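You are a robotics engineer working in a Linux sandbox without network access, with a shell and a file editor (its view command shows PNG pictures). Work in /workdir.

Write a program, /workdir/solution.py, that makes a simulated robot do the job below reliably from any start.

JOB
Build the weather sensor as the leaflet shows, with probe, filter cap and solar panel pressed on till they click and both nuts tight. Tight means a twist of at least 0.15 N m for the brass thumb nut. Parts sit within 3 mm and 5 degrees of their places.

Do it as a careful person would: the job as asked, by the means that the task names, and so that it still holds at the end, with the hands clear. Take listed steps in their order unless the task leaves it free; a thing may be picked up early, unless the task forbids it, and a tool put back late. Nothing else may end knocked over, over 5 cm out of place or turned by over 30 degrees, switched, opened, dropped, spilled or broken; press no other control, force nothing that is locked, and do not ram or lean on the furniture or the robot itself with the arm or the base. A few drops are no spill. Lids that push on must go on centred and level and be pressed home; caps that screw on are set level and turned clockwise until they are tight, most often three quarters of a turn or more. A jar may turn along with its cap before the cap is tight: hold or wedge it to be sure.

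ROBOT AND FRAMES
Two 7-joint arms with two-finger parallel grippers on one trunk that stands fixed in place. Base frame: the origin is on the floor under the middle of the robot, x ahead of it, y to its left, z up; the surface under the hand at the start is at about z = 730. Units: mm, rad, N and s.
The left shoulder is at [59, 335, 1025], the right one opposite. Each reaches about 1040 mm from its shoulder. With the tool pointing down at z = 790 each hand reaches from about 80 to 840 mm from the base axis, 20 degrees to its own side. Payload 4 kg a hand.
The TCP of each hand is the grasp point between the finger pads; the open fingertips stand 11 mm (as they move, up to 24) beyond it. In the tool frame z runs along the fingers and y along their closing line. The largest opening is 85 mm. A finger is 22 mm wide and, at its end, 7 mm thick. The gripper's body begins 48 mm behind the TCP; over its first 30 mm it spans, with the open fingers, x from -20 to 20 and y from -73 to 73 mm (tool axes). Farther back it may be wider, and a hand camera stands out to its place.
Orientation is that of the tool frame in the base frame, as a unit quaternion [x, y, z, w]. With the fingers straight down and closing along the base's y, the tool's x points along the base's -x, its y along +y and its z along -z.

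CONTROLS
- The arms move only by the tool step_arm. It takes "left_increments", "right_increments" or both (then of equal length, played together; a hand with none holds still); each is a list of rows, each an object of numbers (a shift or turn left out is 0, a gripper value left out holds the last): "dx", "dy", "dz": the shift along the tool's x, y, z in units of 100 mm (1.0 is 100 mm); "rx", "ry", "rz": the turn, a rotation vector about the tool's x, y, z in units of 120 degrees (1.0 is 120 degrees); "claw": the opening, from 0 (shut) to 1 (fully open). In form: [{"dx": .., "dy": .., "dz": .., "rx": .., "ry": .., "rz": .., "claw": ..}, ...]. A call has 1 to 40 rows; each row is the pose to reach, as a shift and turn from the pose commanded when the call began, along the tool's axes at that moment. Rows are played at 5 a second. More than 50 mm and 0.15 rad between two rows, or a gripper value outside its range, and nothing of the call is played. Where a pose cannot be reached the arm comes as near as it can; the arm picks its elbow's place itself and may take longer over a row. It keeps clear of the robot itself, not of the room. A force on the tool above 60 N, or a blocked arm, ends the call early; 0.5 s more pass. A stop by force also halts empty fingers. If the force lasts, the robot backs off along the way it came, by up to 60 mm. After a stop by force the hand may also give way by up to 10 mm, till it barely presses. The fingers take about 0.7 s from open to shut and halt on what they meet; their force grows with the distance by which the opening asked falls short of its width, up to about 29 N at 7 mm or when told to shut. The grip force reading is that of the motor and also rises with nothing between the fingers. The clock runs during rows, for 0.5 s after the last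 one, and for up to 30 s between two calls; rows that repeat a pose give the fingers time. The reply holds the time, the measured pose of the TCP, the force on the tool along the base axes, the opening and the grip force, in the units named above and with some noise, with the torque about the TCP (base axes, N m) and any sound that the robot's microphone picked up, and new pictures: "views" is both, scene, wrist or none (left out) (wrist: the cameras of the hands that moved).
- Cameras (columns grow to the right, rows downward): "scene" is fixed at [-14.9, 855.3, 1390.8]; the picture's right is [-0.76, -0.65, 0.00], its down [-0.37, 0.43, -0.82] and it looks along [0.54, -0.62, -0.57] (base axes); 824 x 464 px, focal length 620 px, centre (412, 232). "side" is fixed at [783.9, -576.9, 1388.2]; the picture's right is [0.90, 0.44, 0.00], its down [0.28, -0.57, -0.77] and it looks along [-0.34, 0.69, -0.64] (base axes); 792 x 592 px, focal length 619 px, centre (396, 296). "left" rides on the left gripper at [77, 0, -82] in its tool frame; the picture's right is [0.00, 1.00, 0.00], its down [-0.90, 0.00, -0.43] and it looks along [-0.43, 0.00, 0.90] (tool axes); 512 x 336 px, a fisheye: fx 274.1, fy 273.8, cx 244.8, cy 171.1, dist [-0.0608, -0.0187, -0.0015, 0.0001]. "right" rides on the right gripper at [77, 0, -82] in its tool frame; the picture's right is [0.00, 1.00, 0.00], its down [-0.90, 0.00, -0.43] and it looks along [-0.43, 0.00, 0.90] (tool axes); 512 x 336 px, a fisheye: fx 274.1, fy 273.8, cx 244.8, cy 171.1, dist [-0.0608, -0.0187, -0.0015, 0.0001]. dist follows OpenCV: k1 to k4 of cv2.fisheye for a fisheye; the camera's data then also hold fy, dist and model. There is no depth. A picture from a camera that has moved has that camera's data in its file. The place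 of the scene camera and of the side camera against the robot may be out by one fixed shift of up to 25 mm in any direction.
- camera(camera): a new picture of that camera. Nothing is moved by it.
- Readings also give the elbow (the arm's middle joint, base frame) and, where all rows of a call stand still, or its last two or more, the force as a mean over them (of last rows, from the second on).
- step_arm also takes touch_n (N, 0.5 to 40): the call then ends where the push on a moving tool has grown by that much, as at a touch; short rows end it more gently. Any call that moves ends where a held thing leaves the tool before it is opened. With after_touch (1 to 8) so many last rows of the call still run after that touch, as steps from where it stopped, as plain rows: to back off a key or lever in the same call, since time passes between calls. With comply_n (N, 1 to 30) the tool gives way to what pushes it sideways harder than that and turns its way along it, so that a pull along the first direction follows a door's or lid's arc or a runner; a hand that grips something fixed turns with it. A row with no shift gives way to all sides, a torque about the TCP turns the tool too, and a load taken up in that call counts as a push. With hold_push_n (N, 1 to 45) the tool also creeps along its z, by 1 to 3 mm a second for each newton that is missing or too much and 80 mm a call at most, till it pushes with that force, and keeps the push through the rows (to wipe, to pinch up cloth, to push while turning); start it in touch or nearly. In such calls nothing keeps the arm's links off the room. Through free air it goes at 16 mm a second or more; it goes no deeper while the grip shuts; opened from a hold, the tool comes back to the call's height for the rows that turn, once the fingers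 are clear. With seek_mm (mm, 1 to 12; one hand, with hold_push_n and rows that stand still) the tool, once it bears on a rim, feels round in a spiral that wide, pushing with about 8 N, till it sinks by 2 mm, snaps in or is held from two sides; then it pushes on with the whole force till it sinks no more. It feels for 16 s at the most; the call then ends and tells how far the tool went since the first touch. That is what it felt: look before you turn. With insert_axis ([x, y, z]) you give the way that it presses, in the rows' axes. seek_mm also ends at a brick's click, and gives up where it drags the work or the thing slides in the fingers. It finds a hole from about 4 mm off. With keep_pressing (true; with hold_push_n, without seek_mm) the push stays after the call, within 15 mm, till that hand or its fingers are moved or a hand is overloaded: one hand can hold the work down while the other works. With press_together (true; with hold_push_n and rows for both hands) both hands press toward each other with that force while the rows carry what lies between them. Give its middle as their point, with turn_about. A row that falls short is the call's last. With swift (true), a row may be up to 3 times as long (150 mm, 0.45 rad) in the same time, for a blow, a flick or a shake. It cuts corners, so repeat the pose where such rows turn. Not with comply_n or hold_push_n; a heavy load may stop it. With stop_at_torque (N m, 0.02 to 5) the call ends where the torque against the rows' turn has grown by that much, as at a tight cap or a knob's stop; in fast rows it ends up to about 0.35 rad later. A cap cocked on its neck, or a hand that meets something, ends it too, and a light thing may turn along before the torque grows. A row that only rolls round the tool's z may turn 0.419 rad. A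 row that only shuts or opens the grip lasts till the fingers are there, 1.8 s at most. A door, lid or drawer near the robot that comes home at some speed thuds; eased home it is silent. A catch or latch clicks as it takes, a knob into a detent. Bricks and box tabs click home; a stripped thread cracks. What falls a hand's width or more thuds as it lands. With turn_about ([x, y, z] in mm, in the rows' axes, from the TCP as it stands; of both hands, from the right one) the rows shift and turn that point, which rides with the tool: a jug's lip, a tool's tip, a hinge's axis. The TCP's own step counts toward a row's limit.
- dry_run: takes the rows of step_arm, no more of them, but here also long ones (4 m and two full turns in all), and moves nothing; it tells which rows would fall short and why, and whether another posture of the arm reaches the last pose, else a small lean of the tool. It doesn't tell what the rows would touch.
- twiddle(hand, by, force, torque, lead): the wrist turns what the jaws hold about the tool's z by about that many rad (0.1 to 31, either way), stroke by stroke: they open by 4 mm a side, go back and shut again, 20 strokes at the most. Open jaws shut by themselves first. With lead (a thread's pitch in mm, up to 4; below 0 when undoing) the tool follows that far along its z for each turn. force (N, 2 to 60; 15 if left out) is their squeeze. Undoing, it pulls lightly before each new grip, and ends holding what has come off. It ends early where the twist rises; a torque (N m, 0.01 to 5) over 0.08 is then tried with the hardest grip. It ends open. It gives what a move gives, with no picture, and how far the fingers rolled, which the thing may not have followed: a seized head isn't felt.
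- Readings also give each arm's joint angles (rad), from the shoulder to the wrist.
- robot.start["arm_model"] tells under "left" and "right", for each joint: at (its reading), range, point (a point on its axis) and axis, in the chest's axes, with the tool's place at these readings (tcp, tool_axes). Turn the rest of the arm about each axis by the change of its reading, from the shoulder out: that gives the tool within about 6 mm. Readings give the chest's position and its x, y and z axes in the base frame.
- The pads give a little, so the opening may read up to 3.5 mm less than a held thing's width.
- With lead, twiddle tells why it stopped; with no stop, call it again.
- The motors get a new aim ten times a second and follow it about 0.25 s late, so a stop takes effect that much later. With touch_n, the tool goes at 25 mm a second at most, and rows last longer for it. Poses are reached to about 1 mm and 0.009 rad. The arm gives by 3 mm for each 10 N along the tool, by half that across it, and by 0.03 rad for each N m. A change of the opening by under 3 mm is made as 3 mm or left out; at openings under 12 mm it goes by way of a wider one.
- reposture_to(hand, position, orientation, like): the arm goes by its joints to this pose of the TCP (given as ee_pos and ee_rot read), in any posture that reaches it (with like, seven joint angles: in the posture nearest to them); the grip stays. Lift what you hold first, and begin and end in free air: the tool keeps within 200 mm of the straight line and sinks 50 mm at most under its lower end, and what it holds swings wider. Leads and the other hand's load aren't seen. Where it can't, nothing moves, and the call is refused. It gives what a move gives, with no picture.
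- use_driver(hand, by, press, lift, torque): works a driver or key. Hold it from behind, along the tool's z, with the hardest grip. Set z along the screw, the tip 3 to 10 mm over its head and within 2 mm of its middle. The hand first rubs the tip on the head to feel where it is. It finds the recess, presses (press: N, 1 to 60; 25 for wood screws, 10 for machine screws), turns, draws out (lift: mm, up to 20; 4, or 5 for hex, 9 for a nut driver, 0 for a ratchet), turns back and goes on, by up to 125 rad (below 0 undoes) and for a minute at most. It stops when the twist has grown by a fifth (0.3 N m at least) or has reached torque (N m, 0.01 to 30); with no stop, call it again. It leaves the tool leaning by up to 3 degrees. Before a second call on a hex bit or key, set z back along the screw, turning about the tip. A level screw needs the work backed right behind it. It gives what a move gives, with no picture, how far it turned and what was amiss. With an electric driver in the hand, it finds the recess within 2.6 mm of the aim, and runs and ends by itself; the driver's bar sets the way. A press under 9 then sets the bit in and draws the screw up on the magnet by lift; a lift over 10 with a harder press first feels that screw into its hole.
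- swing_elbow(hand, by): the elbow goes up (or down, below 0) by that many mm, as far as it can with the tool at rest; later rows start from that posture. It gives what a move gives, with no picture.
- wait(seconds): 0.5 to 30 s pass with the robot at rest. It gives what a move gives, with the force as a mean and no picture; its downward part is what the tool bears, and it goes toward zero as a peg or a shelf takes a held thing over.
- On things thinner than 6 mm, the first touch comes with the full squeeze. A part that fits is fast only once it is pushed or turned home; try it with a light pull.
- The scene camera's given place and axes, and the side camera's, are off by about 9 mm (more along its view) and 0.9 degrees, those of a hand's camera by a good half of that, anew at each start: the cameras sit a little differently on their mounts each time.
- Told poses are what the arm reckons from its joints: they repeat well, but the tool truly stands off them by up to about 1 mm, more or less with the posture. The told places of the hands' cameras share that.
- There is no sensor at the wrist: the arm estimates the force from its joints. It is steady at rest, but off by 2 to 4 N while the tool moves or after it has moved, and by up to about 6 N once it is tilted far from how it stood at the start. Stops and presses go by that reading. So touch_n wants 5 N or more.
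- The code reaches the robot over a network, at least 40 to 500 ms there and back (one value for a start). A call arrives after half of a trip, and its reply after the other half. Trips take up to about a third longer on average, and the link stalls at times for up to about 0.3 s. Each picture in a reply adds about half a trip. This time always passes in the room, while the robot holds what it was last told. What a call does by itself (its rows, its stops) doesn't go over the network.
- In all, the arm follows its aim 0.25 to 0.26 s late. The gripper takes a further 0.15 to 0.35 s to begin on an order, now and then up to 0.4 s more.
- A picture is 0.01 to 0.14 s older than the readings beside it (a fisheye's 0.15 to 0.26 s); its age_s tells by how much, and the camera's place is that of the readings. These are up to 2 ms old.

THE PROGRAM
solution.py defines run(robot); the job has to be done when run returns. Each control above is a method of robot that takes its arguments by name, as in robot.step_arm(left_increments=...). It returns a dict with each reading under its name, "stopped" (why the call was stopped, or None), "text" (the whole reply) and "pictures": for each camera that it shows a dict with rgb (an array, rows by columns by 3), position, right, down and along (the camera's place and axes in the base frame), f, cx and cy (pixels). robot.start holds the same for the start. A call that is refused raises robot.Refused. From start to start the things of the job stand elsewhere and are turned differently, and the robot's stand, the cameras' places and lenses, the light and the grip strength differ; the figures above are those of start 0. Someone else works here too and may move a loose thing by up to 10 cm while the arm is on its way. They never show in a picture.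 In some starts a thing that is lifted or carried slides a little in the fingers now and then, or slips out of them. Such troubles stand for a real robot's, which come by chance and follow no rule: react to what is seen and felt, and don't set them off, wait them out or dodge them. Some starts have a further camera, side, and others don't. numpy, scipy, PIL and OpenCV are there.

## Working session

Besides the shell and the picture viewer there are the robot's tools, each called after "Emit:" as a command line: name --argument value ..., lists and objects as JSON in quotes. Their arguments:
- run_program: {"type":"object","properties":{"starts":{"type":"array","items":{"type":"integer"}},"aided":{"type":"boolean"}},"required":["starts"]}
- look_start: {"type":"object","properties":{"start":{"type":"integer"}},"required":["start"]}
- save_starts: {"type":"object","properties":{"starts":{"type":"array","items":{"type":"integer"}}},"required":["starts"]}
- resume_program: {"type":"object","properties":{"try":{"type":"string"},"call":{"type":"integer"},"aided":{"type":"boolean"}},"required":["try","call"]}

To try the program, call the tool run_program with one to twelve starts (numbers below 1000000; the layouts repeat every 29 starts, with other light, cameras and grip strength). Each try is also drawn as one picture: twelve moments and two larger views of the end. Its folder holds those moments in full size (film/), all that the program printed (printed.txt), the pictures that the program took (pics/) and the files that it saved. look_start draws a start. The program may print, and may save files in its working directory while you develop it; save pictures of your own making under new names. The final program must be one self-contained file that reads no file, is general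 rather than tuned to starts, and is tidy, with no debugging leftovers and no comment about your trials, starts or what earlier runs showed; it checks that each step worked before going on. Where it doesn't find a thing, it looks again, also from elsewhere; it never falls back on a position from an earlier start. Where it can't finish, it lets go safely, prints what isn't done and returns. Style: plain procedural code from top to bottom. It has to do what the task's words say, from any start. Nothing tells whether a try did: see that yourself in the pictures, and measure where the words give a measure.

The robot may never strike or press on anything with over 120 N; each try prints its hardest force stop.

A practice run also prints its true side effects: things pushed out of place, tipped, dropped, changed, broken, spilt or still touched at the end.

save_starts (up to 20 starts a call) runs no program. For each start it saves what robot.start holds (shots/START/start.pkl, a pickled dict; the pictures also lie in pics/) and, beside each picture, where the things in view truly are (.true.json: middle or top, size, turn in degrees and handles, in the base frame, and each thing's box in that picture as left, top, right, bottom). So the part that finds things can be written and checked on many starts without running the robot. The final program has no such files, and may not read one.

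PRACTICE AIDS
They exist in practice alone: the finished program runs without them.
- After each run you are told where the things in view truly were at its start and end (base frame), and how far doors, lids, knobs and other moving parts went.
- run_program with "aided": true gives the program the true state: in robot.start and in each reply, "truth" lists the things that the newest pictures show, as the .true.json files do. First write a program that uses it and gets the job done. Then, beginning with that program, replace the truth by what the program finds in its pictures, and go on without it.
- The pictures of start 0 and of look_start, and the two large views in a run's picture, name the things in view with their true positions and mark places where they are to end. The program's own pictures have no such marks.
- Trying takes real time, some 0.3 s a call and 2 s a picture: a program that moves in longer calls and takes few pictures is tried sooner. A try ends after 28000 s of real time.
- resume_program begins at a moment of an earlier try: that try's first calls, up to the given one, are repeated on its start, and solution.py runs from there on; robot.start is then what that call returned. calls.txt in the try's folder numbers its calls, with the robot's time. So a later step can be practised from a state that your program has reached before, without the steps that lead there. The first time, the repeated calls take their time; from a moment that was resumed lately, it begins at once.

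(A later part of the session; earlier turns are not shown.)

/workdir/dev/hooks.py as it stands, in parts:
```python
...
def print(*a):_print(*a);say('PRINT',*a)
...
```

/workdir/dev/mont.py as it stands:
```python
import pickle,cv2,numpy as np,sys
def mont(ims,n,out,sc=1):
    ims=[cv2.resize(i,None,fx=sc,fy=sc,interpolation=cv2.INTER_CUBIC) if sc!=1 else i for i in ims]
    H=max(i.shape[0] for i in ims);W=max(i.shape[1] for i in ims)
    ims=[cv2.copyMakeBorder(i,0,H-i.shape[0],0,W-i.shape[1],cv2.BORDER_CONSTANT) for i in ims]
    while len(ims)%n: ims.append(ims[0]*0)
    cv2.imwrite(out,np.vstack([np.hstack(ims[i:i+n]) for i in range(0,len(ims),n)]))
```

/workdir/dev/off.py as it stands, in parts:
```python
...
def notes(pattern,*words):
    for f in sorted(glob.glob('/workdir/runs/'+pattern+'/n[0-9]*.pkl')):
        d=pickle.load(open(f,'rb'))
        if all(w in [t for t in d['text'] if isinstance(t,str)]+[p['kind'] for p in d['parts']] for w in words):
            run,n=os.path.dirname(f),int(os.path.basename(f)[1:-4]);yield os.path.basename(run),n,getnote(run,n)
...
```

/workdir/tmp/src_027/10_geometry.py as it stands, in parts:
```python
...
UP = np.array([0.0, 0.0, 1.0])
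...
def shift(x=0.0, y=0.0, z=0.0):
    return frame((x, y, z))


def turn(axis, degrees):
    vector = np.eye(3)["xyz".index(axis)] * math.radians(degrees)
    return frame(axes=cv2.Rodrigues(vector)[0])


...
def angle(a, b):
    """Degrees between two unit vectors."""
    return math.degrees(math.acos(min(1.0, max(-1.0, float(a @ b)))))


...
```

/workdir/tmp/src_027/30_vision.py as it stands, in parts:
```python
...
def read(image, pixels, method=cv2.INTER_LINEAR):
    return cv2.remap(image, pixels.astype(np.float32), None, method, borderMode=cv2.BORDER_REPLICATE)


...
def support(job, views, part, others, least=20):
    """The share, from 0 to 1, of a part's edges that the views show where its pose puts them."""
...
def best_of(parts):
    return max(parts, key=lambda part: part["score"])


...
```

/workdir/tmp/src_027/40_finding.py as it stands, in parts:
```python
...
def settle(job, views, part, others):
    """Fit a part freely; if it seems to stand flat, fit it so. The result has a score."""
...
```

View /workdir/tmp/a.png

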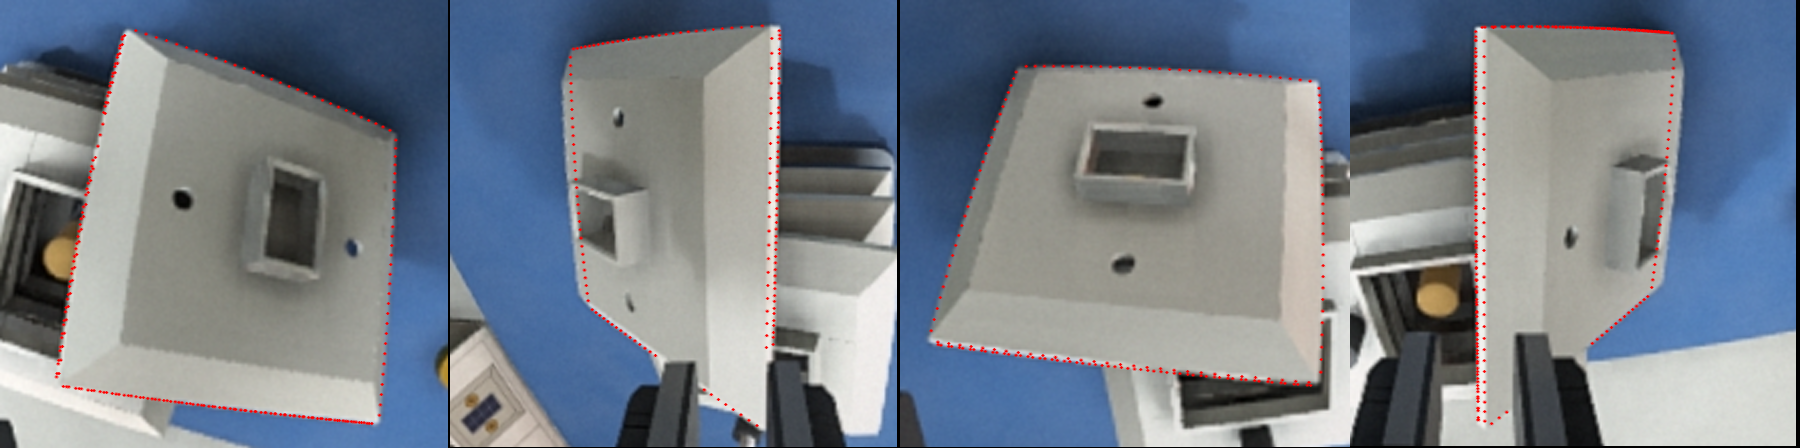

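```bash
cd /workdir && cat src/40_finding.py
```

```text
# ---------------------------------------------------------------- finding the parts

PITCH = 2.0
SQUARES = ("foot", "roof", "plate")
LOOSE = [6, 6, 3, 0.3, 0.3, 0.3]
STANDING = [10, 10, 0.05, 0.0005, 0.0005, 0.3]
SURE, LIKELY, DOUBTFUL = 0.5, 0.39, 0.3
# Parts with faint edges count as seen with less support than the others.
FAINT = {"probe": 0.22, "panel": 0.22}
NEARBY = [shift(x, y) @ turn("z", yaw) for yaw in (0, -3, 3) for x, y in ((0, 0), (-3, -3), (-3, 3), (3, -3), (3, 3))]
# The width of the spot of colour that gives a small part away, and the heights over the board to seek it at.
SPOTS = {"panel": (36, (3, 20)), "nut": (20, (1, 11)), "cap": (16, (1, 11)), "probe": (10, (1, 8, 27, 38)),
         "spacer": (12, (1, 11))}
TILTS = {"panel": (0, 25, 50, 90, 180), "probe": (0, 70, 90, 110), "spacer": (0, 30, 60, 90),
         "cap": (0, 30, 60, 90, 120, 180), "nut": (0, 25, 50, 90, 130, 155, 180)}
TILTS["plate"] = TILTS["roof"] = (12, 27, 42, 57, 70, 135, 163, 180)
# The lower face of these parts shows a dark stripe: the cap's bore, the wall of the nut's collar. For each: the heights
# of its two faces, the radii between which the stripe lies, and the share by which it is darker at the least.
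STRIPES = {"cap": ((-0.3, 19.8), (-7, 7), 0.3), "nut": ((3.7, 14.3), (3, 9.5), 0.05)}


def grid(centre, size, pitch=PITCH):
    spans = [c + np.arange(-s / 2, s / 2, pitch) for c, s in zip(centre[:2], np.broadcast_to(size, 2))]
    return np.dstack(np.meshgrid(*spans, [centre[2]], indexing="ij"))


def ground(parts, points):
    """The height of the highest surface, of the table or of one of the parts, at each point's x and y."""
    flat = points.reshape(-1, 3)[:, :2]
    heights = np.full(len(flat), TABLE_Z)
    for part in parts:
        near = norm(flat - middle(part)[:2], axis=1) < SHAPES[part["kind"]]["radius"] + 5
        planes = moved_planes(part["pose"], SHAPES[part["kind"]]["planes"]) + [0, 0, 1e-9, 0]
        crossing = (planes[..., 3:] - planes[..., :2] @ flat[near].T) / planes[..., 2:3]
        top = np.where(planes[..., 2:3] > 0, crossing, np.inf).min(1)
        bottom = np.where(planes[..., 2:3] < 0, crossing, -np.inf).max(1)
        heights[near] = np.maximum(heights[near], np.where(top > bottom, top, 0).max(0))
    return heights.reshape(points.shape[:-1])


def backdrop(job, area):
    """The height of what stands around the board: the leaflet, a heap of cloth, the wall, a chair beside the table."""
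    behind, along, _ = (area - job["board"]["pose"][:3, 3] - [BOARD_SIZE[0] / 2, 0, 0]).transpose(2, 0, 1)
    leaflet = 3 * np.clip(behind, 0, 110) * (along > 70)
    cloth = 1.2 * np.sqrt(np.maximum(0, 105 ** 2 - (behind - 105) ** 2 - (along + 88) ** 2))
    return (TABLE_Z + leaflet + cloth + 1000 * (behind > 185) + 185 * (along < -TABLE_SIZE[1] / 2)).astype(np.float32)


def on_table(job, area):
    """Whether each point lies over the open table, where parts can be."""
    inside = abs(area[..., :2] - job["board"]["pose"][:2, 3]) < TABLE_SIZE / 2 - 12
    return inside.all(2) & (backdrop(job, area) < TABLE_Z + 50)


def clearance(parts, points):
    """How far each point is from the nearest of the parts; the board doesn't count."""
    gaps = np.full(len(points), 40.0)
    for part in parts:
        form = SHAPES[part["kind"]]
        near = (norm(points - middle(part), axis=1) < form["radius"] + 40) & (part["kind"] != "board")
        gaps[near] = np.minimum(gaps[near], outside(moved_planes(part["pose"], form["planes"]), points[near]))
    return gaps


def colours_at(view, pixels):
    return read(view["colours"], pixels)


def edges_at(view, pixels):
    """Cosine and sine of twice an edge's direction, scaled by how clear the edge is."""
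    by_x, by_y = np.gradient(read(view["soft"], pixels), axis=(0, 1))
    faint = 7 * norm(np.gradient(pixels, axis=0), axis=2, keepdims=True)
    strength = (by_x ** 2 + by_y ** 2).sum(2, keepdims=True)
    return np.dstack([(by_y ** 2 - by_x ** 2).sum(2), -2 * (by_x * by_y).sum(2)]) / (strength + faint ** 2)


def overhead(job, views, area, parts, reader):
    """Blend what reader takes from each view into a map of a level area; near views count most."""
    coarse = area[2::5, 2::5]
    total, weights = 0, 0.02
    for view in views:
        seen = in_sight(job, view, coarse.reshape(-1, 3), parts).reshape(coarse.shape[:2])
        seen = cv2.resize(cv2.erode(seen.astype(np.float32), None), area.shape[1::-1])
        local = carry(inv(camera(job, view)), area).astype(np.float32)
        weight = (seen * (250 / norm(local, axis=2)) ** 4)[..., None]
        total, weights = total + weight * reader(view, project(view, local)), weights + weight
    return total / weights


def peaks(scores, apart, count):
    """Indices (layer, row, column) of the highest scores that lie some mm apart."""
    best = scores.max(0)
    rows, columns = np.indices(best.shape)
    for _ in range(count):
        row, column = np.unravel_index(best.argmax(), best.shape)
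        yield scores[:, row, column].argmax(), row, column
        best = np.where(np.hypot(rows - row, columns - column) * PITCH < apart, -1, best)


def find_board(job, views):
    area = grid((650, 50, BOARD_Z), (900, 1700))
    blue = overhead(job, views, area, [], colours_at)[..., COLOURS.index("blue")]
    scores = cv2.blur(np.minimum(blue, 0.3), (BOARD_SIZE[::-1] / PITCH).astype(int))
    _, row, column = next(peaks(cv2.GaussianBlur(scores, (0, 0), 4)[None], 0, 1))
    return dict(kind="board", pose=shift(*area[row, column, :2], TABLE_Z))


def nearest_views(job, views, point, others, count=4):
    around = point + 8 * np.vstack([np.eye(3), -np.eye(3)[:2]])
    showing = [view for view in views if in_sight(job, view, around, others).mean() > 0.5]
    return sorted(showing, key=lambda view: norm(camera(job, view)[:3, 3] - point))[:count]


def square_guesses(job, views, kind, area, others):
    """Groups of poses, one group for each place where the pictures show the outline of a square part."""
    edge_map = cv2.GaussianBlur(overhead(job, views, area + UP, others, edges_at), (0, 0), 1.5)
    outline = SHAPES[kind]["edges"][SHAPES[kind]["edges"][:, 2] == 0]
    yaws, scores = range(0, 90, 5), []
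    for yaw in yaws:
        cells = (carry(turn("z", yaw), outline[:, :3]) / PITCH).round().astype(int) + 45
        x, y, _ = carry(turn("z", yaw), outline[:, 3:]).T
        kernels = np.zeros((2, 91, 91))
        kernels[:, cells[:, 0], cells[:, 1]] = x * x - y * y, 2 * x * y
        scores.append(sum(cv2.filter2D(edge_map[..., i], -1, kernels[i], borderType=0) for i in (0, 1)))
    for layer, row, column in peaks(np.array(scores), 50, 7):
        yield [frame(area[row, column]) @ turn("z", yaws[layer] + quarter) for quarter in (0, 90)]


@functools.cache
def attitudes(kind):
    """The ways that a part may stand, lean or lie."""
    spins = range(0, 90, 15) if kind in SQUARES else (0, 90) if kind in ("probe", "panel") else (0,)
    step = 15 if kind in SQUARES else 10 if kind == "panel" else 20
    return [[turn("z", yaw) @ turn("y", tilt) @ turn("z", spin) @ frame(-SHAPES[kind]["middle"])
             for yaw in range(0, 360 if tilt % 180 else spins[-1] + 1, step) for spin in spins] for tilt in TILTS[kind]]


def resting_guesses(job, views, kind, at, width, others):
    """The poses, resting on what lies in a square around a spot, in which a part's edges best match the pictures'."""
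    form, guesses, maps = SHAPES[kind], [], []
    area = grid(at, width + max(130, 3 * form["radius"]), 1.0)
    blur, skip = max(1.0, form["radius"] / 18), 5 if kind in SQUARES else 2
    heights = cv2.erode(ground(others, area).astype(np.float32), None, iterations=round(2 * blur))
    for view in views:
        pixels = pixels_of(job, view, area)
        maps.append(cv2.GaussianBlur(edges_at(view, pixels) * in_picture(view, pixels)[..., None], (0, 0), blur))
        if kind in SQUARES:
            # A crowd of edges must not count for more than a single clear one.
            maps[-1] /= 0.15 + norm(maps[-1], axis=2, keepdims=True)
    places = grid(at, width, 2 * blur).reshape(-1, 3)
    for turns in attitudes(kind):
        tried = []
        for pose in turns:
            hull = carry(pose, form["hull"][::skip + 1])
            under = read(heights, (places[:, None] + hull - area[0, 0])[..., 1::-1]) - hull[:, 2]
            places[:, 2] = under.max(1)
            matches, count = 0, 20
            for view, edge_map in zip(views, maps):
                eye = camera(job, view)[:3, 3]
                edges = visible_edges(job, view, dict(kind=kind, pose=frame(at) @ pose), [])[::skip]
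                if len(edges):
                    rays = places[:, None] + carry(pose, edges[:, :3]) - eye
                    cells = eye + rays * (at[2] - eye[2]) / rays[..., 2:] - area[0, 0]
                    along = edges[:, 3:] @ pose[:3, :3].T
                    x, y, _ = unit(along - along[:, 2:] * (at - eye) / (at - eye)[2]).T
                    matches += (read(edge_map, cells[..., 1::-1]) * np.c_[x * x - y * y, 2 * x * y]).sum((1, 2))
                    count += len(edges)
            tried.append((np.max(matches) / count, frame(places[np.argmax(matches)]) @ pose))
        guesses += sorted(tried, key=lambda guess: -guess[0])[:skip]
    return [pose for _, pose in sorted(guesses, key=lambda guess: -guess[0])]


def spot_guesses(job, views, kind, area, others):
    """Groups of poses, one group for each spot that has the size and the colour of a small part."""
    width, heights = SPOTS[kind]
    bare_board = cv2.erode((abs(ground(others, area) - BOARD_Z) < 1).astype(np.float32), None, iterations=4)
    scores = []
    for height in heights:
        dark, blue, brass = overhead(job, views, area + height * UP, others, colours_at).transpose(2, 0, 1)
        patch = brass if kind in ("nut", "cap") else np.maximum(dark, bare_board * (1 + dark - blue - brass) / 2)
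        if kind == "probe" and height < 5:
            patch = blue
        inner, outer = (cv2.GaussianBlur(patch ** 2, (0, 0), width * share / PITCH) for share in (0.25, 0.9))
        scores.append((inner - 1.2 * outer) * on_table(job, area))
    for layer, row, column in peaks(np.array(scores), width + 4, 5 + 180 // width):
        at = area[row, column] + heights[layer] * UP
        near = nearest_views(job, views, at, others, 3)
        if near and scores[layer][row, column] > 0.06 and clearance(others, at[None] + 5 * UP)[0] > 3:
            yield resting_guesses(job, near, kind, at, 44 if kind in ("probe", "panel") else 20, others)[:5]


def hue(job, views, part, others):
    """The share of a part's surface that has its colour, in the view where it glints least."""
    skin = SHAPES[part["kind"]]["skin"]
    if skin is None:
        return 1.0
    points, shares = carry(part["pose"], skin[:, :3]), []
    for view in views:
        colours = colours_at(view, pixels_of(job, view, [points]))[0]
        seen = colours[np.arange(len(skin)), skin[:, 3].astype(int)][in_sight(job, view, points, others)]
        shares.append(seen.sum() / max(len(seen), len(skin) / 2))
    return max(shares, default=0.0)


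def score(job, views, part, others):
    """How well the views show a part's edges and colour. The panel's colour counts less, as it mirrors the light."""
    share = hue(job, views, part, others)
    coloured = ramp(share, -0.6, 0.4) if part["kind"] == "panel" else ramp(share, 0.2, 0.7)
    least = 20 + 130 * len(views) * (part["kind"] in SQUARES)
    return (1.2 if part["kind"] in FAINT else 1) * support(job, views, part, others, least) * coloured


def end_vote(job, view, part, others):
    """How clearly a view shows a cap's or a nut's ends as its pose has them; below zero, the other way round."""
    faces, radii, least = STRIPES[part["kind"]]
    eye = carry(inv(part["pose"]), camera(job, view)[:3, 3]) - SHAPES[part["kind"]]["middle"]
    facing, around = unit(eye)[2], math.atan2(eye[1], eye[0]) + np.linspace(-0.6, 0.6, 7)
    outward = np.c_[np.cos(around), np.sin(around), np.zeros(7)]
    if part["kind"] == "nut" and abs(part["pose"][2, 2]) < 0.5:
        points = carry(part["pose"], [2 * outward + (faces[0] - 2) * UP, 2 * outward + (faces[1] + 2) * UP])
        below, above = colours_at(view, pixels_of(job, view, points))[..., COLOURS.index("brass")].mean(1)
        vote = (below - above) * (abs(facing) < 0.3)
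    else:
        points = carry(part["pose"], np.linspace(*radii, 20)[:, None, None] * outward + faces[int(facing > 0)] * UP)
        shades = read(view["soft"], pixels_of(job, view, points), cv2.INTER_CUBIC)[..., :2].mean((1, 2)) + 1
        sides = np.minimum(np.maximum.accumulate(shades), np.maximum.accumulate(shades[::-1])[::-1])
        vote = -facing * ramp(abs(facing), 0.3, 0.6) * min(1, (1 - min(shades / sides)) / least - 1)
    return vote * in_sight(job, view, points.reshape(-1, 3), others).all() * (200 / norm(eye)) ** 6


def right_way_round(job, views, part, others):
    """The part as it is, or turned over if the views show its ends so."""
    if part["kind"] not in STRIPES or sum(end_vote(job, view, part, others) for view in views) >= 0:
        return part
    on_its_rim = part["kind"] == "nut" and abs(part["pose"][2, 2]) < 0.5
    return turned_over(dict(part, pose=part["pose"] @ shift(z=4 * on_its_rim)))


def settle(job, views, part, others):
    """Fit a part freely; if it seems to stand flat, fit it so. The result has a score."""
    part = fit(job, views, part, others, LOOSE, (6, 4, 3, 2, 2) if part["kind"] in SQUARES else (3, 3, 2, 2, 1.5))
    part = right_way_round(job, views, part, others)
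    hull = carry(part["pose"], SHAPES[part["kind"]]["hull"])
    gaps = hull[:, 2] - ground(others, hull)
    footprint = cv2.convexHull(hull[gaps < max(2.5, gaps.min() + 0.1), :2].astype(np.float32))
    poised = gaps.min() < 5 if part["kind"] in SQUARES else cv2.pointPolygonTest(footprint, middle(part)[:2], True) > -2
    part["score"] = score(job, views, part, others) * (1 if poised and hull[:, 2].min() > TABLE_Z - 3 else 0.75)
    over = turn("x", 0 if part["pose"][2, 2] > 0 else 180)
    centre = SHAPES[part["kind"]]["middle"]
    level = min((TABLE_Z, BOARD_Z, ground(others, middle(part))), key=lambda z: abs(z + centre[2] - middle(part)[2]))
    if abs(part["pose"][2, 2]) > 0.93 and abs(level + centre[2] - middle(part)[2]) < 5:
        flat = shift(*middle(part)[:2], level + centre[2]) @ turn("z", heading(part["pose"])) @ over @ frame(-centre)
        flat = fit(job, views, dict(part, pose=flat), others, STANDING, (3, 2, 1.5))
        flat["score"] = 1.1 * score(job, views, flat, others)
        part = best_of([part, flat])
    return part


def is_new(part, known):
    """Whether a part is neither inside one of the known parts nor a second sighting of one."""
    reach = [1, 1, 1 if part["kind"] in SQUARES else 0.2]
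    twins = [other for other in known if other["kind"] == part["kind"]]
    apart = all(norm((middle(part) - middle(twin)) * reach) > 9 for twin in twins)
    leaning = part["kind"] in SQUARES and abs(part["pose"][2, 2]) < 0.97
    return apart and (leaning or clearance(known, middle(part)[None]) > 3)


def find(job, views, wanted, area, others):
    """Parts of the wanted kinds and counts, as far as the views show them in a level area."""
    found = []
    for kind, count in wanted.items():
        known, best = others + found, []
        for poses in (square_guesses if kind in SQUARES else spot_guesses)(job, views, kind, area, known):
            near = nearest_views(job, views, poses[0][:3, 3] + 12 * UP, known)
            best.append(best_of(settle(job, near, dict(kind=kind, pose=pose), known) for pose in poses))
            best.sort(key=lambda part: -part["score"])
            best = [part for rank, part in enumerate(best) if is_new(part, known + best[:rank])]
            if sum(part["score"] > SURE for part in best) >= count:
                break
        found += [part for part in best[:count] if part["score"] > DOUBTFUL]
    return found


def find_fallen(job, views, kind, around, others):
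    """Fits of a square part that leans on something or lies upside down near a point."""
    poses = resting_guesses(job, views[-4:], kind, np.r_[around[:2], BOARD_Z + 40], 240, others)
    guesses = [dict(kind=kind, pose=pose @ turn("z", yaw)) for pose in poses for yaw in (0, 90)]
    guesses = [fit(job, views, guess, others, LOOSE, (12, 12, 10, 8, 8, 6)) for guess in guesses]
    parts = [settle(job, views, guess, others) for guess in guesses]
    return [part for part in parts if is_new(part, others)]
```

```bash
cd /workdir && cat src/30_vision.py; cat dev/t67.py
```

```text
# ---------------------------------------------------------------- fitting shapes to pictures


def ramp(values, low, high):
    return np.clip((values - low) / (high - low), 0, 1)


def colour_maps(soft):
    """For each pixel, how much it looks like each of COLOURS, whatever the camera's cast and brightness."""
    pixels = soft[:200:3, 70:440:3].reshape(-1, 3)
    level = np.median(pixels.max(1))
    greys = pixels[(pixels.min(1) > 0.72 * pixels.max(1)) & (pixels.max(1) > 0.6 * level) & (pixels.max(1) < 250)]
    if len(greys) > 100:
        cast = np.median(greys / greys.mean(1, keepdims=True), axis=0)
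        soft, level = soft / cast, (level + np.median(greys)) / 2
    red, green, blue = soft.transpose(2, 0, 1)
    total, value = soft.sum(2) + 25, soft.max(2)
    warm, teal = (red - blue) / total, (green - (red + blue) / 2) / total
    dark = ramp(value / level, 0.8, 0.55) * ramp((green - red) / total, 0.085, 0.05) * ramp(warm, 0.13, 0.07)
    sky = ramp(warm, -0.08, -0.15) * ramp(teal, 0.045, 0.02) * ramp((green - red) / total, 0.015, 0.04)
    return np.dstack([dark, sky, ramp(warm, 0.08, 0.16)]).astype(np.float32)


def make_view(hand, picture, tool, opening):
    soft = cv2.GaussianBlur(picture["rgb"].astype(np.float32), (0, 0), 0.7)
    return dict(hand=hand, lens=picture, tool=tool, opening=round(opening), soft=soft, colours=colour_maps(soft),
                load=None)


def camera(job, view):
    return view["tool"] @ job["mount"][view["hand"]]


def project(view, points):
    """Pixels of points that are given in the axes of a hand's fisheye camera."""
    lens = view["lens"]
    across = np.hypot(points[..., 0], points[..., 1]) + 1e-9
    theta = np.arctan2(across, points[..., 2])
    scale = theta * np.polyval([*lens["dist"][::-1], 1], np.minimum(theta, 1.3) ** 2) / across
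    return points[..., :2] * scale[..., None] * [lens["f"], lens["fy"]] + [lens["cx"], lens["cy"]]


def pixels_of(job, view, points):
    return project(view, carry(inv(camera(job, view)), points))


def in_picture(view, pixels):
    lens, size = view["lens"], np.array(view["soft"].shape[1::-1])
    in_circle = norm(pixels - [lens["cx"], lens["cy"]], axis=-1) < 0.94 * lens["f"]
    return in_circle & (pixels > 3).all(-1) & (pixels < size - 4).all(-1)


def read(image, pixels, method=cv2.INTER_LINEAR):
    return cv2.remap(image, pixels.astype(np.float32), None, method, borderMode=cv2.BORDER_REPLICATE)


def hidden(planes, eye, points):
    """Whether the line from the eye to each point passes through one of the pieces."""
    at_eye = (planes[..., :3] @ eye - planes[..., 3] + 0.15)[..., None]
    at_point = planes[..., :3] @ points.T - planes[..., 3:] + 0.15
    crossing = at_eye / (at_eye - at_point + 1e-12)
    enters = np.where(at_eye > 0, np.where(at_point > 0, 2, crossing), 0).max(1)
    leaves = np.where((at_eye <= 0) & (at_point > 0), crossing, 1).min(1)
    return (enters < leaves).any(0)


def in_sight(job, view, points, parts):
    """Whether each point is in the picture and neither the hand, its load nor one of parts covers it."""
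    eye, centre = camera(job, view)[:3, 3], points.mean(0)
    extent = norm(points - centre, axis=1).max()
    planes = [moved_planes(view["tool"], hand_shape(view["opening"])["planes"][:-1]) + [0, 0, 0, 1.0]]
    for part in parts + ([view["load"]] if view["load"] else []):
        off_line = norm(np.cross(middle(part) - eye, unit(centre - eye)))
        if off_line < extent + SHAPES[part["kind"]]["radius"]:
            planes.append(moved_planes(part["pose"], SHAPES[part["kind"]]["planes"]))
    return in_picture(view, pixels_of(job, view, points)) & ~hidden(np.vstack(planes), eye, points)


def visible_edges(job, view, part, others):
    """The edge points of a part and of what is built on it, in its own axes, that a view should show."""
    form = SHAPES[part["kind"]]
    eye = carry(inv(part["pose"]), camera(job, view)[:3, 3])
    edges = [form["edges"], form["marks"][abs(unit(eye - form["marks"][:, :3])[:, 2]) > 0.3]]
    for solid in form["rounds"]:
        toward, radius = eye[:2] - solid["at"], solid["halves"][0][0]
        for side in (-1, 1) if norm(toward) > 2 * radius else ():
            around = math.atan2(toward[1], toward[0]) + side * math.acos(radius / norm(toward))
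            at = solid["at"] + radius * np.array([math.cos(around), math.sin(around)])
            foreshortened = min(form["gap"], radius) * norm(eye - solid["z"][1] * UP) / norm(toward)
            edges.append(dotted(np.r_[at, solid["z"][0]], np.r_[at, solid["z"][1]], foreshortened))
    edges, group = np.vstack(edges), members(part)
    edges = [edges[in_sight(job, view, carry(part["pose"], edges[:, :3]), others + group)]]
    for rider, member in zip(part.get("riders", []), group[1:]):
        more = visible_edges(job, view, member, others + [other for other in group if other is not member])
        edges.append(np.c_[carry(rider["pose"], more[:, :3]), more[:, 3:] @ rider["pose"][:3, :3].T])
    return np.vstack(edges)


def edge_pixels(view, to_camera, edges):
    """For each edge point: its pixel, and the edge's direction and normal in the picture."""
    pixels = project(view, carry(to_camera, edges[:, :3]))
    along = unit(project(view, carry(to_camera, edges[:, :3] + 0.1 * edges[:, 3:])) - pixels)
    return pixels, along, along[:, ::-1] * [1, -1]


def find_edges(view, to_camera, edges, reach):
    """For each edge point: its pixel, its normal, how far along that the picture has an edge, and how clearly."""
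    pixels, along, normals = edge_pixels(view, to_camera, edges)
    offsets = np.arange(-reach - 1, reach + 1.01, 0.5)
    lines = pixels[:, None] + offsets[:, None] * normals[:, None]
    before, centre, after = (read(view["soft"], lines + k * along[:, None], cv2.INTER_CUBIC) for k in (-1, 0, 1))
    profile = (before + centre + after) / 3
    slope = norm(profile[:, 2:] - profile[:, :-2], axis=2)
    left, peak, right = slope[:, :-2], slope[:, 1:-1], slope[:, 2:]
    square_on = peak ** 2 / (peak ** 2 + norm(after - before, axis=2)[:, 2:-2] ** 2 + 1e-6)
    clarity = square_on * peak ** 2 / (peak ** 2 + 8 ** 2) * (peak >= left) * (peak > right)
    offsets = offsets[2:-2]
    best = np.arange(len(edges)), (clarity * peak ** 0.25 * np.exp(-0.5 * (offsets / reach) ** 2)).argmax(1)
    fraction = np.clip((left - right)[best] / ((left - 2 * peak + right)[best] - 1e-6), -1, 1)
    return pixels, normals, offsets[best[1]] + fraction / 4, clarity[best]


def edge_equations(job, view, part, edges, reach):
    """Weighted equations (slopes, misses) for the small step of a part that lays its edges on the picture's."""
    to_camera = inv(camera(job, view)) @ part["pose"]
    pixels, normals, misses, clarity = find_edges(view, to_camera, edges, reach)
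    points = edges[:, :3]
    motions = np.stack([np.broadcast_to(a, points.shape) for a in np.eye(3)] + [np.cross(a, points) for a in np.eye(3)])
    slopes = ((project(view, carry(to_camera, points + 1e-4 * motions)) - pixels) * normals).sum(2).T / 1e-4
    weight = np.sqrt(clarity) / (1 + (3 * misses / reach) ** 2) / 0.5
    return slopes * weight[:, None], misses * weight


def adjoint(pose):
    """Turns a small step in a pose's own axes into the same step in the axes that the pose is given in."""
    axes = pose[:3, :3]
    return np.block([[axes, np.cross(pose[:3, 3], axes.T).T], [np.zeros((3, 3)), axes]])


def fit(job, views, part, others, freedom, reaches=(6, 4, 3, 2, 2), axes=np.eye(3)):
    """Refine a part's pose. Freedom is how far it may be off, along and about the axes (the base's, by default)."""
    part = dict(part)
    pivot = frame(middle(part), axes)
    local, step = inv(pivot) @ part["pose"], np.zeros(6)
    for count, reach in enumerate(reaches):
        if count % 3 == 0:
            sights = [(view, visible_edges(job, view, part, others)) for view in views]
        normal, pull = np.diag(1 / np.square(freedom)), -step / np.square(freedom)
        for view, edges in sights:
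            if len(edges):
                slopes, misses = edge_equations(job, view, part, edges, reach)
                slopes = slopes @ adjoint(inv(local))
                normal, pull = normal + slopes.T @ slopes, pull + slopes.T @ misses
        step = step + np.linalg.solve(normal, pull)
        part["pose"] = pivot @ from_step(step) @ local
    return part


def support(job, views, part, others, least=20):
    """The share, from 0 to 1, of a part's edges that the views show where its pose puts them."""
    found = []
    for view in views:
        edges = visible_edges(job, view, part, others)
        if len(edges):
            _, _, misses, clarity = find_edges(view, inv(camera(job, view)) @ part["pose"], edges, 1.5)
            found.extend(clarity * np.exp(-0.5 * (misses / 0.8) ** 2))
    return sum(found) / max(len(found), least)


def best_of(parts):
    return max(parts, key=lambda part: part["score"])


def best_fit(job, views, part, others, freedom, offsets, axes=np.eye(3)):
    """The best of the fits that begin at some offsets (along and about the axes) from a part's pose, with a score."""
    pivot, tries = frame(middle(part), axes), []
    for offset in offsets:
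        guess = dict(part, pose=pivot @ offset @ inv(pivot) @ part["pose"])
        fitted = fit(job, views, guess, others, freedom, (4, 3, 2, 2), axes)
        tries.append(dict(fitted, score=support(job, views, fitted, others)))
    return best_of(tries)


def plug_contrast(job, views, probe, others):
    """How strongly the views show those edges of the probe that tell how it is turned."""
    steps = [0.0]
    for view in views:
        edges = visible_edges(job, view, probe, others)
        edges = edges[(edges[:, 2] < 9.9) | (edges[:, 2] > 44.1)]
        if len(edges):
            pixels, along, normals = edge_pixels(view, inv(camera(job, view)) @ probe["pose"], edges)
            sides = read(view["soft"], pixels + np.array([normals, along, -normals, -along]) / 2, cv2.INTER_CUBIC)
            steps.extend(np.subtract(*norm(sides[:2] - sides[2:], axis=2)))
    return np.mean(steps)


def best_spin(job, views, probe, others, freedom, spins, axes=np.eye(3)):
    """The probe, spun about its axis by that one of some angles with which its plug best matches the views."""
    tries = [fit(job, views, dict(probe, pose=probe["pose"] @ turn("z", spin)), others, freedom, (3, 2, 1.5), axes)
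             for spin in spins]
    return max(tries, key=lambda tried: plug_contrast(job, views, tried, others))


def calibrate(job, views, parts, reaches):
    """Adjust how the cameras sit on the hands, together with the parts' poses, till all views agree."""
    hands = list(HANDS)
    freedom = np.concatenate([[5, 5, 5, 0.02, 0.02, 0.02]] * 2 + [[20, 20, 3, 0.05, 0.05, 0.2]] * len(parts))
    for reach in reaches:
        normal, pull = np.diag(1 / freedom ** 2), np.zeros(len(freedom))
        for index, part in enumerate(parts):
            own = np.arange(6) + 12 + 6 * index
            if part["kind"] in ("board", "foot"):
                lifted = part["pose"][2, 3] - (TABLE_Z if part["kind"] == "board" else BOARD_Z)
                stiffness = 1 / np.square([0.05, 0.0005, 0.0005])
                normal[own[2:5], own[2:5]] += stiffness
                pull[own[2:5]] -= stiffness * [lifted, part["pose"][2, 1], -part["pose"][2, 0]]
            for view in views:
                edges = visible_edges(job, view, part, [other for other in parts if other is not part])
                edges = edges[norm(carry(part["pose"], edges[:, :3]) - camera(job, view)[:3, 3], axis=1) < 450]
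                if len(edges):
                    slopes, misses = edge_equations(job, view, part, edges, reach)
                    slopes = np.c_[-slopes @ adjoint(inv(part["pose"]) @ camera(job, view)), slopes]
                    both = np.r_[np.arange(6) + 6 * hands.index(view["hand"]), own]
                    normal[np.ix_(both, both)] += slopes.T @ slopes
                    pull[both] += slopes.T @ misses
        steps = np.linalg.solve(normal, pull).reshape(-1, 6)
        for hand, step in zip(hands, steps):
            job["mount"][hand] = job["mount"][hand] @ from_step(step)
        for part, step in zip(parts, steps[2:]):
            part["pose"] = part["pose"] @ from_step(step)


exec(open('/workdir/dev/off.py').read())
CASES=sum([pickle.load(open(f,'rb')) for f in sorted(glob.glob('tmp/fallen%s.pkl'%sys.argv[1]))],[])
for run,n,kind,around,true in CASES:
    d=getnote('runs/'+run,n);at=middle(true)
    t=time.time();F=find_fallen(d,d['views'],kind,around,d['others']);good=sum(norm(middle(p)-at)<5 for p in F);F.sort(key=lambda p:-p['score'])
    bad=[p for p in F if norm(middle(p)-at)>5]
    print(run,n,kind,round(angle(true['pose'][:3,2],UP)),'%.0fs'%(time.time()-t),good,[(round(norm(middle(p)-at)),round(angle(p['pose'][:3,2],UP)),round(float(p['score']),2)) for p in F[:1]+bad[:1]],flush=True)
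```

```bash
cd /workdir && cat src/70_looking.py
```

```text
# ---------------------------------------------------------------- looking around

# Points to look at, from the middle of the board, each with the roll of the wrist.
SURVEY = {"right": [(-150, -330, 2.3), (-150, -130, 2.2), (-40, -220, 1.4), (100, -270, 0.9), (130, -120, 0.1),
                    (110, -340, -0.2)],
          "left": [(-150, 420, 2.3), (-150, 240, 2.3), (-150, 60, 2.2), (20, 220, 1.2), (20, 440, 0.0), (130, 280, 0.0),
                   (130, 60, 0.2)]}
# Places around the board, from its middle, that a dropped part may roll to.
OUTSKIRTS = [(-240, -160), (-240, 130), (-240, -450), (-240, 430), (60, -500), (30, 500), (220, -350)]
# The first and the second pair of looks at a place: the roll of the wrist, and how far to the side the hand stands.
LOOKS = [(0.2, -50), (1.7, 50)], [(-1.3, 0), (2.4, -30)]


def view_of(job, hand):
    reply = job["reply"]
    return make_view(hand, reply["pictures"][hand], tool_pose(job, hand), reply[hand + "_opening"])


def look_at(job, hand, point, roll, aside=0):
    """A view of a point from well above it, with the hand kept away from what stands around the board."""
    x, y = job["board"]["pose"][:2, 3]
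    at = np.r_[min(point[0], x + 40), max(point[1] + aside, y - 480), TRAVEL_Z + 15]
    pointing = unit(np.r_[point[:2], BOARD_Z - 100] - at)
    park(job, OTHER[hand])
    travel(job, hand, stance(job, hand, at, roll, pointing), opening=85, views="wrist")
    return view_of(job, hand)


def survey(job, offset):
    centre = job["board"]["pose"][:3, 3]
    return [look_at(job, hand, centre + [x + offset, y + offset, 0], roll - offset / 100)
            for hand, points in SURVEY.items() for x, y, roll in points]


def whole_area(job):
    return grid(job["board"]["pose"][:3, 3] + [-20, 20, BOARD_Z - TABLE_Z], (480, 1040))


def missing(job, kinds):
    """How many parts of each of these kinds are still needed and have no known place."""
    known = [part["kind"] for part in job["loose"] + job["foot"]["riders"]]
    counts = {kind: [step[0] for step in STEPS].count(kind) - known.count(kind) for kind in kinds}
    return {kind: count for kind, count in counts.items() if count > 0}


def foot_views(job, rolls, height=TRAVEL_Z):
    hand = job["builder"] = min(HANDS, key=lambda hand: norm(shoulder(job, hand) - middle(job["foot"])))
    park(job, OTHER[hand])
    above, views = np.r_[middle(job["foot"])[:2], height], []
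    for roll in rolls:
        travel(job, hand, stance(job, hand, above, roll), opening=85, rest=1, views="wrist")
        views.append(view_of(job, hand))
    return views


def by_rod_tips(job, view, foot):
    """The foot's pose as the tips of its rods show it, if both are in full sight: the plates on it have some play."""
    riders, offsets = members(foot)[1:], [shift(*nearby[:3, 3] / 3) for nearby in NEARBY[:5]]
    tips = best_fit(job, [view], dict(kind="rod tips", pose=foot["pose"]), riders, np.divide(STANDING, 10), offsets)
    whole = in_sight(job, view, carry(tips["pose"], SHAPES["rod tips"]["hull"]), riders).all()
    note('tips',whole,'%.2f'%tips["score"],delta(foot["pose"],tips["pose"]))
    return tips["pose"] if whole and tips["score"] > 0.55 else foot["pose"]


def check_foot(job, view, newest=None):
    """Follow small moves of the foot. Newest is a part that may have been built on since the last look."""
    foot, others, tries = job["foot"], scene(job, job["foot"]), []
    wider = [shift(x, y) for x in range(-8, 9, 4) for y in range(-8, 9, 4)]
    for offsets, enough in ((NEARBY[:1], 0.55), (NEARBY[1:], 0.42), (wider, 0)):
        for more in ([newest], []) if newest else ([],):
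            guess = dict(foot, riders=foot["riders"] + more)
            tries.append(best_fit(job, [view], guess, others, [3, 3, 0.05, 0.0005, 0.0005, 0.05], offsets))
        seen = best_of(tries)
        if seen["score"] > enough:
            break
    note('foot',[view],[seen],others,'%.2f'%seen["score"],len(tries),delta(foot["pose"],seen["pose"]))
    if seen["score"] < 0.33:
        job["lost"]["foot"] = middle(foot)
        raise RuntimeError("the foot is not where it was")
    covered = any(rider["kind"] == "plate" for rider in seen["riders"])
    foot["pose"] = by_rod_tips(job, view, seen) if covered else seen["pose"]


def take_stock(job):
    """Find the board, the foot and the parts, and learn from them how the cameras sit on the hands."""
    job["board"] = find_board(job, [view_of(dict(reply=job["start"]), hand) for hand in HANDS])
    for hand in HANDS:
        travel(job, hand, stance(job, hand, rest_place(job, hand), 2.3))
    views, squares = [], []
    for offset in (0, 40, -20):
        views += survey(job, offset)
        job["board"] = find_board(job, views)
        calibrate(job, views, [job["board"]], (14, 14, 10, 8, 6, 4, 3, 2))
        squares = find(job, views, dict(foot=1, roof=1, plate=3), whole_area(job), [])
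        if len(squares) > 2 and squares[0]["kind"] == "foot":
            break
    else:
        raise LookupError("the foot was not found")
    calibrate(job, views, squares, (8, 6, 6, 4, 4, 3, 3, 2, 2, 2))
    job["foot"] = dict(squares[0], riders=[])
    close = foot_views(job, (-1.4, 0.1, 1.7), BOARD_Z + 150)
    if min(best_fit(job, [view], job["foot"], [], LOOSE, NEARBY[:5])["score"] for view in close) < 0.33:
        raise RuntimeError("the foot is not where it was")
    calibrate(job, views + 2 * close, [job["foot"]] + squares[1:], (5, 4, 3, 3, 2, 2, 2))
    job["board"] = fit(job, views, job["board"], squares, STANDING)
    job["loose"] = find(job, views + close, missing(job, ("roof", "plate", *SPOTS)), whole_area(job), scene(job))
    return True


def search(job, kind, around, views):
    """Look for a part near where it was last, on the table and on the sensor. The list has it, or is empty."""
    hand = min(HANDS, key=lambda hand: norm(shoulder(job, hand) - around))
    others = scene(job)
    areas = [grid(np.r_[around[:2], BOARD_Z], 440 if kind in SQUARES else 340)]
    if views:
        deck = ground(others, carry(job["foot"]["pose"], (0, 38, 0)))
        areas.append(grid(np.r_[middle(job["foot"])[:2], deck], 260 if kind in SQUARES else 140))
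        areas.append(grid(np.r_[middle(job["foot"])[:2], BOARD_Z + ROD_TOP - 10], 260 if kind in SQUARES else 100))
    for looks, least in zip(LOOKS, (SURE, DOUBTFUL if kind in FAINT else LIKELY)):
        views = views + [look_at(job, hand, around, roll - job["mishaps"] % 3 / 3, aside) for roll, aside in looks]
        found = [part for area in areas for part in find(job, views, {kind: 1}, area, others)]
        if kind in SQUARES and not any(part["score"] > 0.65 for part in found):
            found += find_fallen(job, views, kind, around, others)
        note('search',kind,views,found[:],others,str([(middle(p).round().tolist(),round(angle(p['pose'][:3,2],UP)),round(float(p['score']),2)) for p in sorted(found,key=lambda p:-p['score'])[:2]]))
        if any(part["score"] > least for part in found):
            return [best_of(found)]
    return []


def find_foot_again(job):
    """Look for the foot near where it was, by the outline of the topmost plate on it if there is one."""
    foot, others = job["foot"], scene(job, job["foot"])
    top = [part for part in members(foot) if part["kind"] in SQUARES][-1]
    around, views = np.r_[job["lost"]["foot"][:2], top["pose"][2, 3]], []
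    for looks in LOOKS:
        views += [look_at(job, job["builder"], around, roll, aside) for roll, aside in looks]
        guesses = [dict(foot, pose=pose @ turn("z", yaw) @ inv(top["pose"]) @ foot["pose"]) for yaw in (0, 180)
                   for poses in square_guesses(job, views, top["kind"], grid(around, 440), []) for pose in poses]
        guesses = [guess for guess in guesses if guess["pose"][:3, 0] @ foot["pose"][:3, 0] > 0]
        seen = best_of(best_fit(job, views, fit(job, views, guess, others, STANDING), others, STANDING, NEARBY[:1])
                       for guess in [foot] + guesses)
        note('foot again',views,[seen],others,'%.2f'%seen["score"],delta(foot["pose"],seen["pose"]))
        if seen["score"] > 0.42:
            foot["pose"] = seen["pose"]
            del job["lost"]["foot"]
            check_foot(job, foot_views(job, (0.1,))[0])
            return
    raise RuntimeError("the foot was not found again")


def search_everywhere(job, kind):
    """Take stock of the loose parts anew. If none of a kind turns up, seek it all over the table and on the sensor."""
    job["surveys"] += 1
    if job["surveys"] > 3:
        raise LookupError(f"no {kind} was found")
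    views = survey(job, (-20, 40, 15)[job["surveys"] % 3])
    job["loose"] = []
    job["loose"] = find(job, views, missing(job, ("roof", "plate", *SPOTS)), whole_area(job), scene(job))
    note('survey',stock(job))
    if any(part["kind"] == kind for part in job["loose"]):
        return
    found = []
    for x, y in OUTSKIRTS if job["surveys"] % 2 else ():
        if not any(part["score"] > SURE for part in found):
            found += search(job, kind, job["board"]["pose"][:3, 3] + [x, y + 10 * job["surveys"], 0], [])
    if found:
        job["loose"].append(best_of(found))
    else:
        job["lost"][kind] = middle(job["foot"])
```

```bash
cd /workdir && cat > dev/t71.py <<'E'
exec(open('/workdir/dev/off.py').read())
def total(d,p,others):
    return support(d,d['views'],p,others,10000)*10000
for pat in ('02[67]_start159','02[67]_start160','02[67]_start167','02[67]_start169','02[67]_start20*','01*'):
  for run,n,d in notes(pat,'search'):
    P=[p for p in d['parts'] if p['kind'] in('plate','roof')]
    if not P: continue
    p=best_of(P)
    if p['score']<0.39: continue
    o=d['others'];out=[]
    for yaw in (0,90):
        q=dict(p,pose=p['pose']@turn('x',180)@turn('z',yaw)@shift(z=-2.8))
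        q=settle(d,d['views'],q,o)
        out.append((round(angle(q['pose'][:3,2],UP)),round(float(q['score']),2),round(total(d,q,o))))
    print(run,n,p['kind'],round(angle(p['pose'][:3,2],UP)),'%.2f'%p['score'],round(total(d,p,o)),len(d['views']),'->',out,flush=True)
E
timeout 500 python dev/t71.py
```

```text
026_start159 33 plate 180 0.90 618 4 -> [(1, 0.37, 1008), (1, 0.37, 1021)]
026_start159 35 plate 180 1.00 295 2 -> [(0, 0.39, 535), (1, 0.4, 547)]
026_start159 37 plate 174 0.90 244 2 -> [(6, 0.36, 466), (6, 0.35, 450)]
026_start159 39 plate 0 0.86 642 2 -> [(178, 0.43, 161), (178, 0.43, 161)]
027_start159 35 plate 180 0.93 683 4 -> [(1, 0.38, 1069), (1, 0.38, 1075)]
027_start159 37 plate 0 0.90 852 2 -> [(180, 0.71, 355), (180, 0.71, 355)]
026_start160 18 plate 180 0.91 621 4 -> [(1, 0.39, 1084), (1, 0.39, 1064)]
026_start160 20 plate 0 0.90 739 2 -> [(179, 0.71, 281), (179, 0.71, 281)]
027_start160 18 plate 180 0.93 625 4 -> [(0, 0.38, 1037), (0, 0.38, 1051)]
027_start160 20 plate 0 0.90 846 2 -> [(180, 0.72, 356), (180, 0.72, 356)]
027_start160 76 roof 70 0.63 1279 6 -> [(110, 0.55, 826), (110, 0.55, 826)]
026_start167 18 plate 180 0.90 621 4 -> [(1, 0.38, 1031), (1, 0.39, 1050)]
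026_start167 20 plate 180 0.96 283 2 -> [(1, 0.39, 536), (1, 0.37, 495)]
026_start167 22 plate 180 0.98 291 2 -> [(1, 0.39, 532), (0, 0.38, 518)]
026_start167 24 plate 180 0.99 243 2 -> [(0, 0.38, 499), (0, 0.38, 498)]
026_start167 26 plate 0 0.87 673 2 -> [(180, 0.72, 275), (180, 0.72, 275)]
027_start167 18 plate 47 0.72 1103 4 -> [(134, 0.62, 515), (134, 0.62, 515)]
027_start167 74 roof 0 0.74 659 2 -> [(180, 0.71, 343), (180, 0.71, 343)]
026_start169 34 plate 55 0.63 1161 4 -> [(126, 0.59, 475), (126, 0.6, 474)]
026_start169 78 roof 45 0.55 1022 4 -> [(135, 0.72, 645), (135, 0.72, 645)]
027_start169 72 roof 0 0.74 571 2 -> [(179, 0.61, 229), (179, 0.61, 229)]
027_start169 78 roof 138 0.77 624 4 -> [(42, 0.58, 1053), (42, 0.47, 850)]
027_start169 85 roof 129 0.64 474 4 -> [(52, 0.47, 731), (52, 0.57, 876)]
027_start169 92 roof 139 0.76 594 4 -> [(41, 0.57, 1059), (41, 0.47, 878)]
027_start169 99 roof 130 0.64 473 4 -> [(52, 0.57, 841), (52, 0.47, 710)]
027_start169 106 roof 139 0.74 578 4 -> [(41, 0.46, 855), (41, 0.56, 1033)]
026_start208 15 plate 0 0.86 761 2 -> [(179, 0.69, 263), (179, 0.69, 264)]
026_start209 83 roof 0 0.72 641 2 -> [(179, 0.69, 334), (179, 0.69, 334)]
026_start209 86 roof 0 0.73 662 2 -> [(180, 0.69, 277), (180, 0.69, 277)]
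027_start201 16 plate 0 0.85 816 2 -> [(179, 0.66, 337), (179, 0.66, 337)]
027_start201 85 plate 0 0.90 806 2 -> [(180, 0.68, 255), (180, 0.68, 255)]
027_start204 67 roof 57 0.50 789 4 -> [(124, 0.6, 508), (124, 0.6, 508)]
027_start207 120 plate 0 0.82 787 2 -> [(180, 0.71, 362), (180, 0.71, 362)]
027_start208 55 plate 24 0.73 1398 4 -> [(157, 0.73, 476), (157, 0.73, 476)]
027_start208 76 roof 63 0.60 970 4 -> [(118, 0.71, 642), (118, 0.71, 642)]
```

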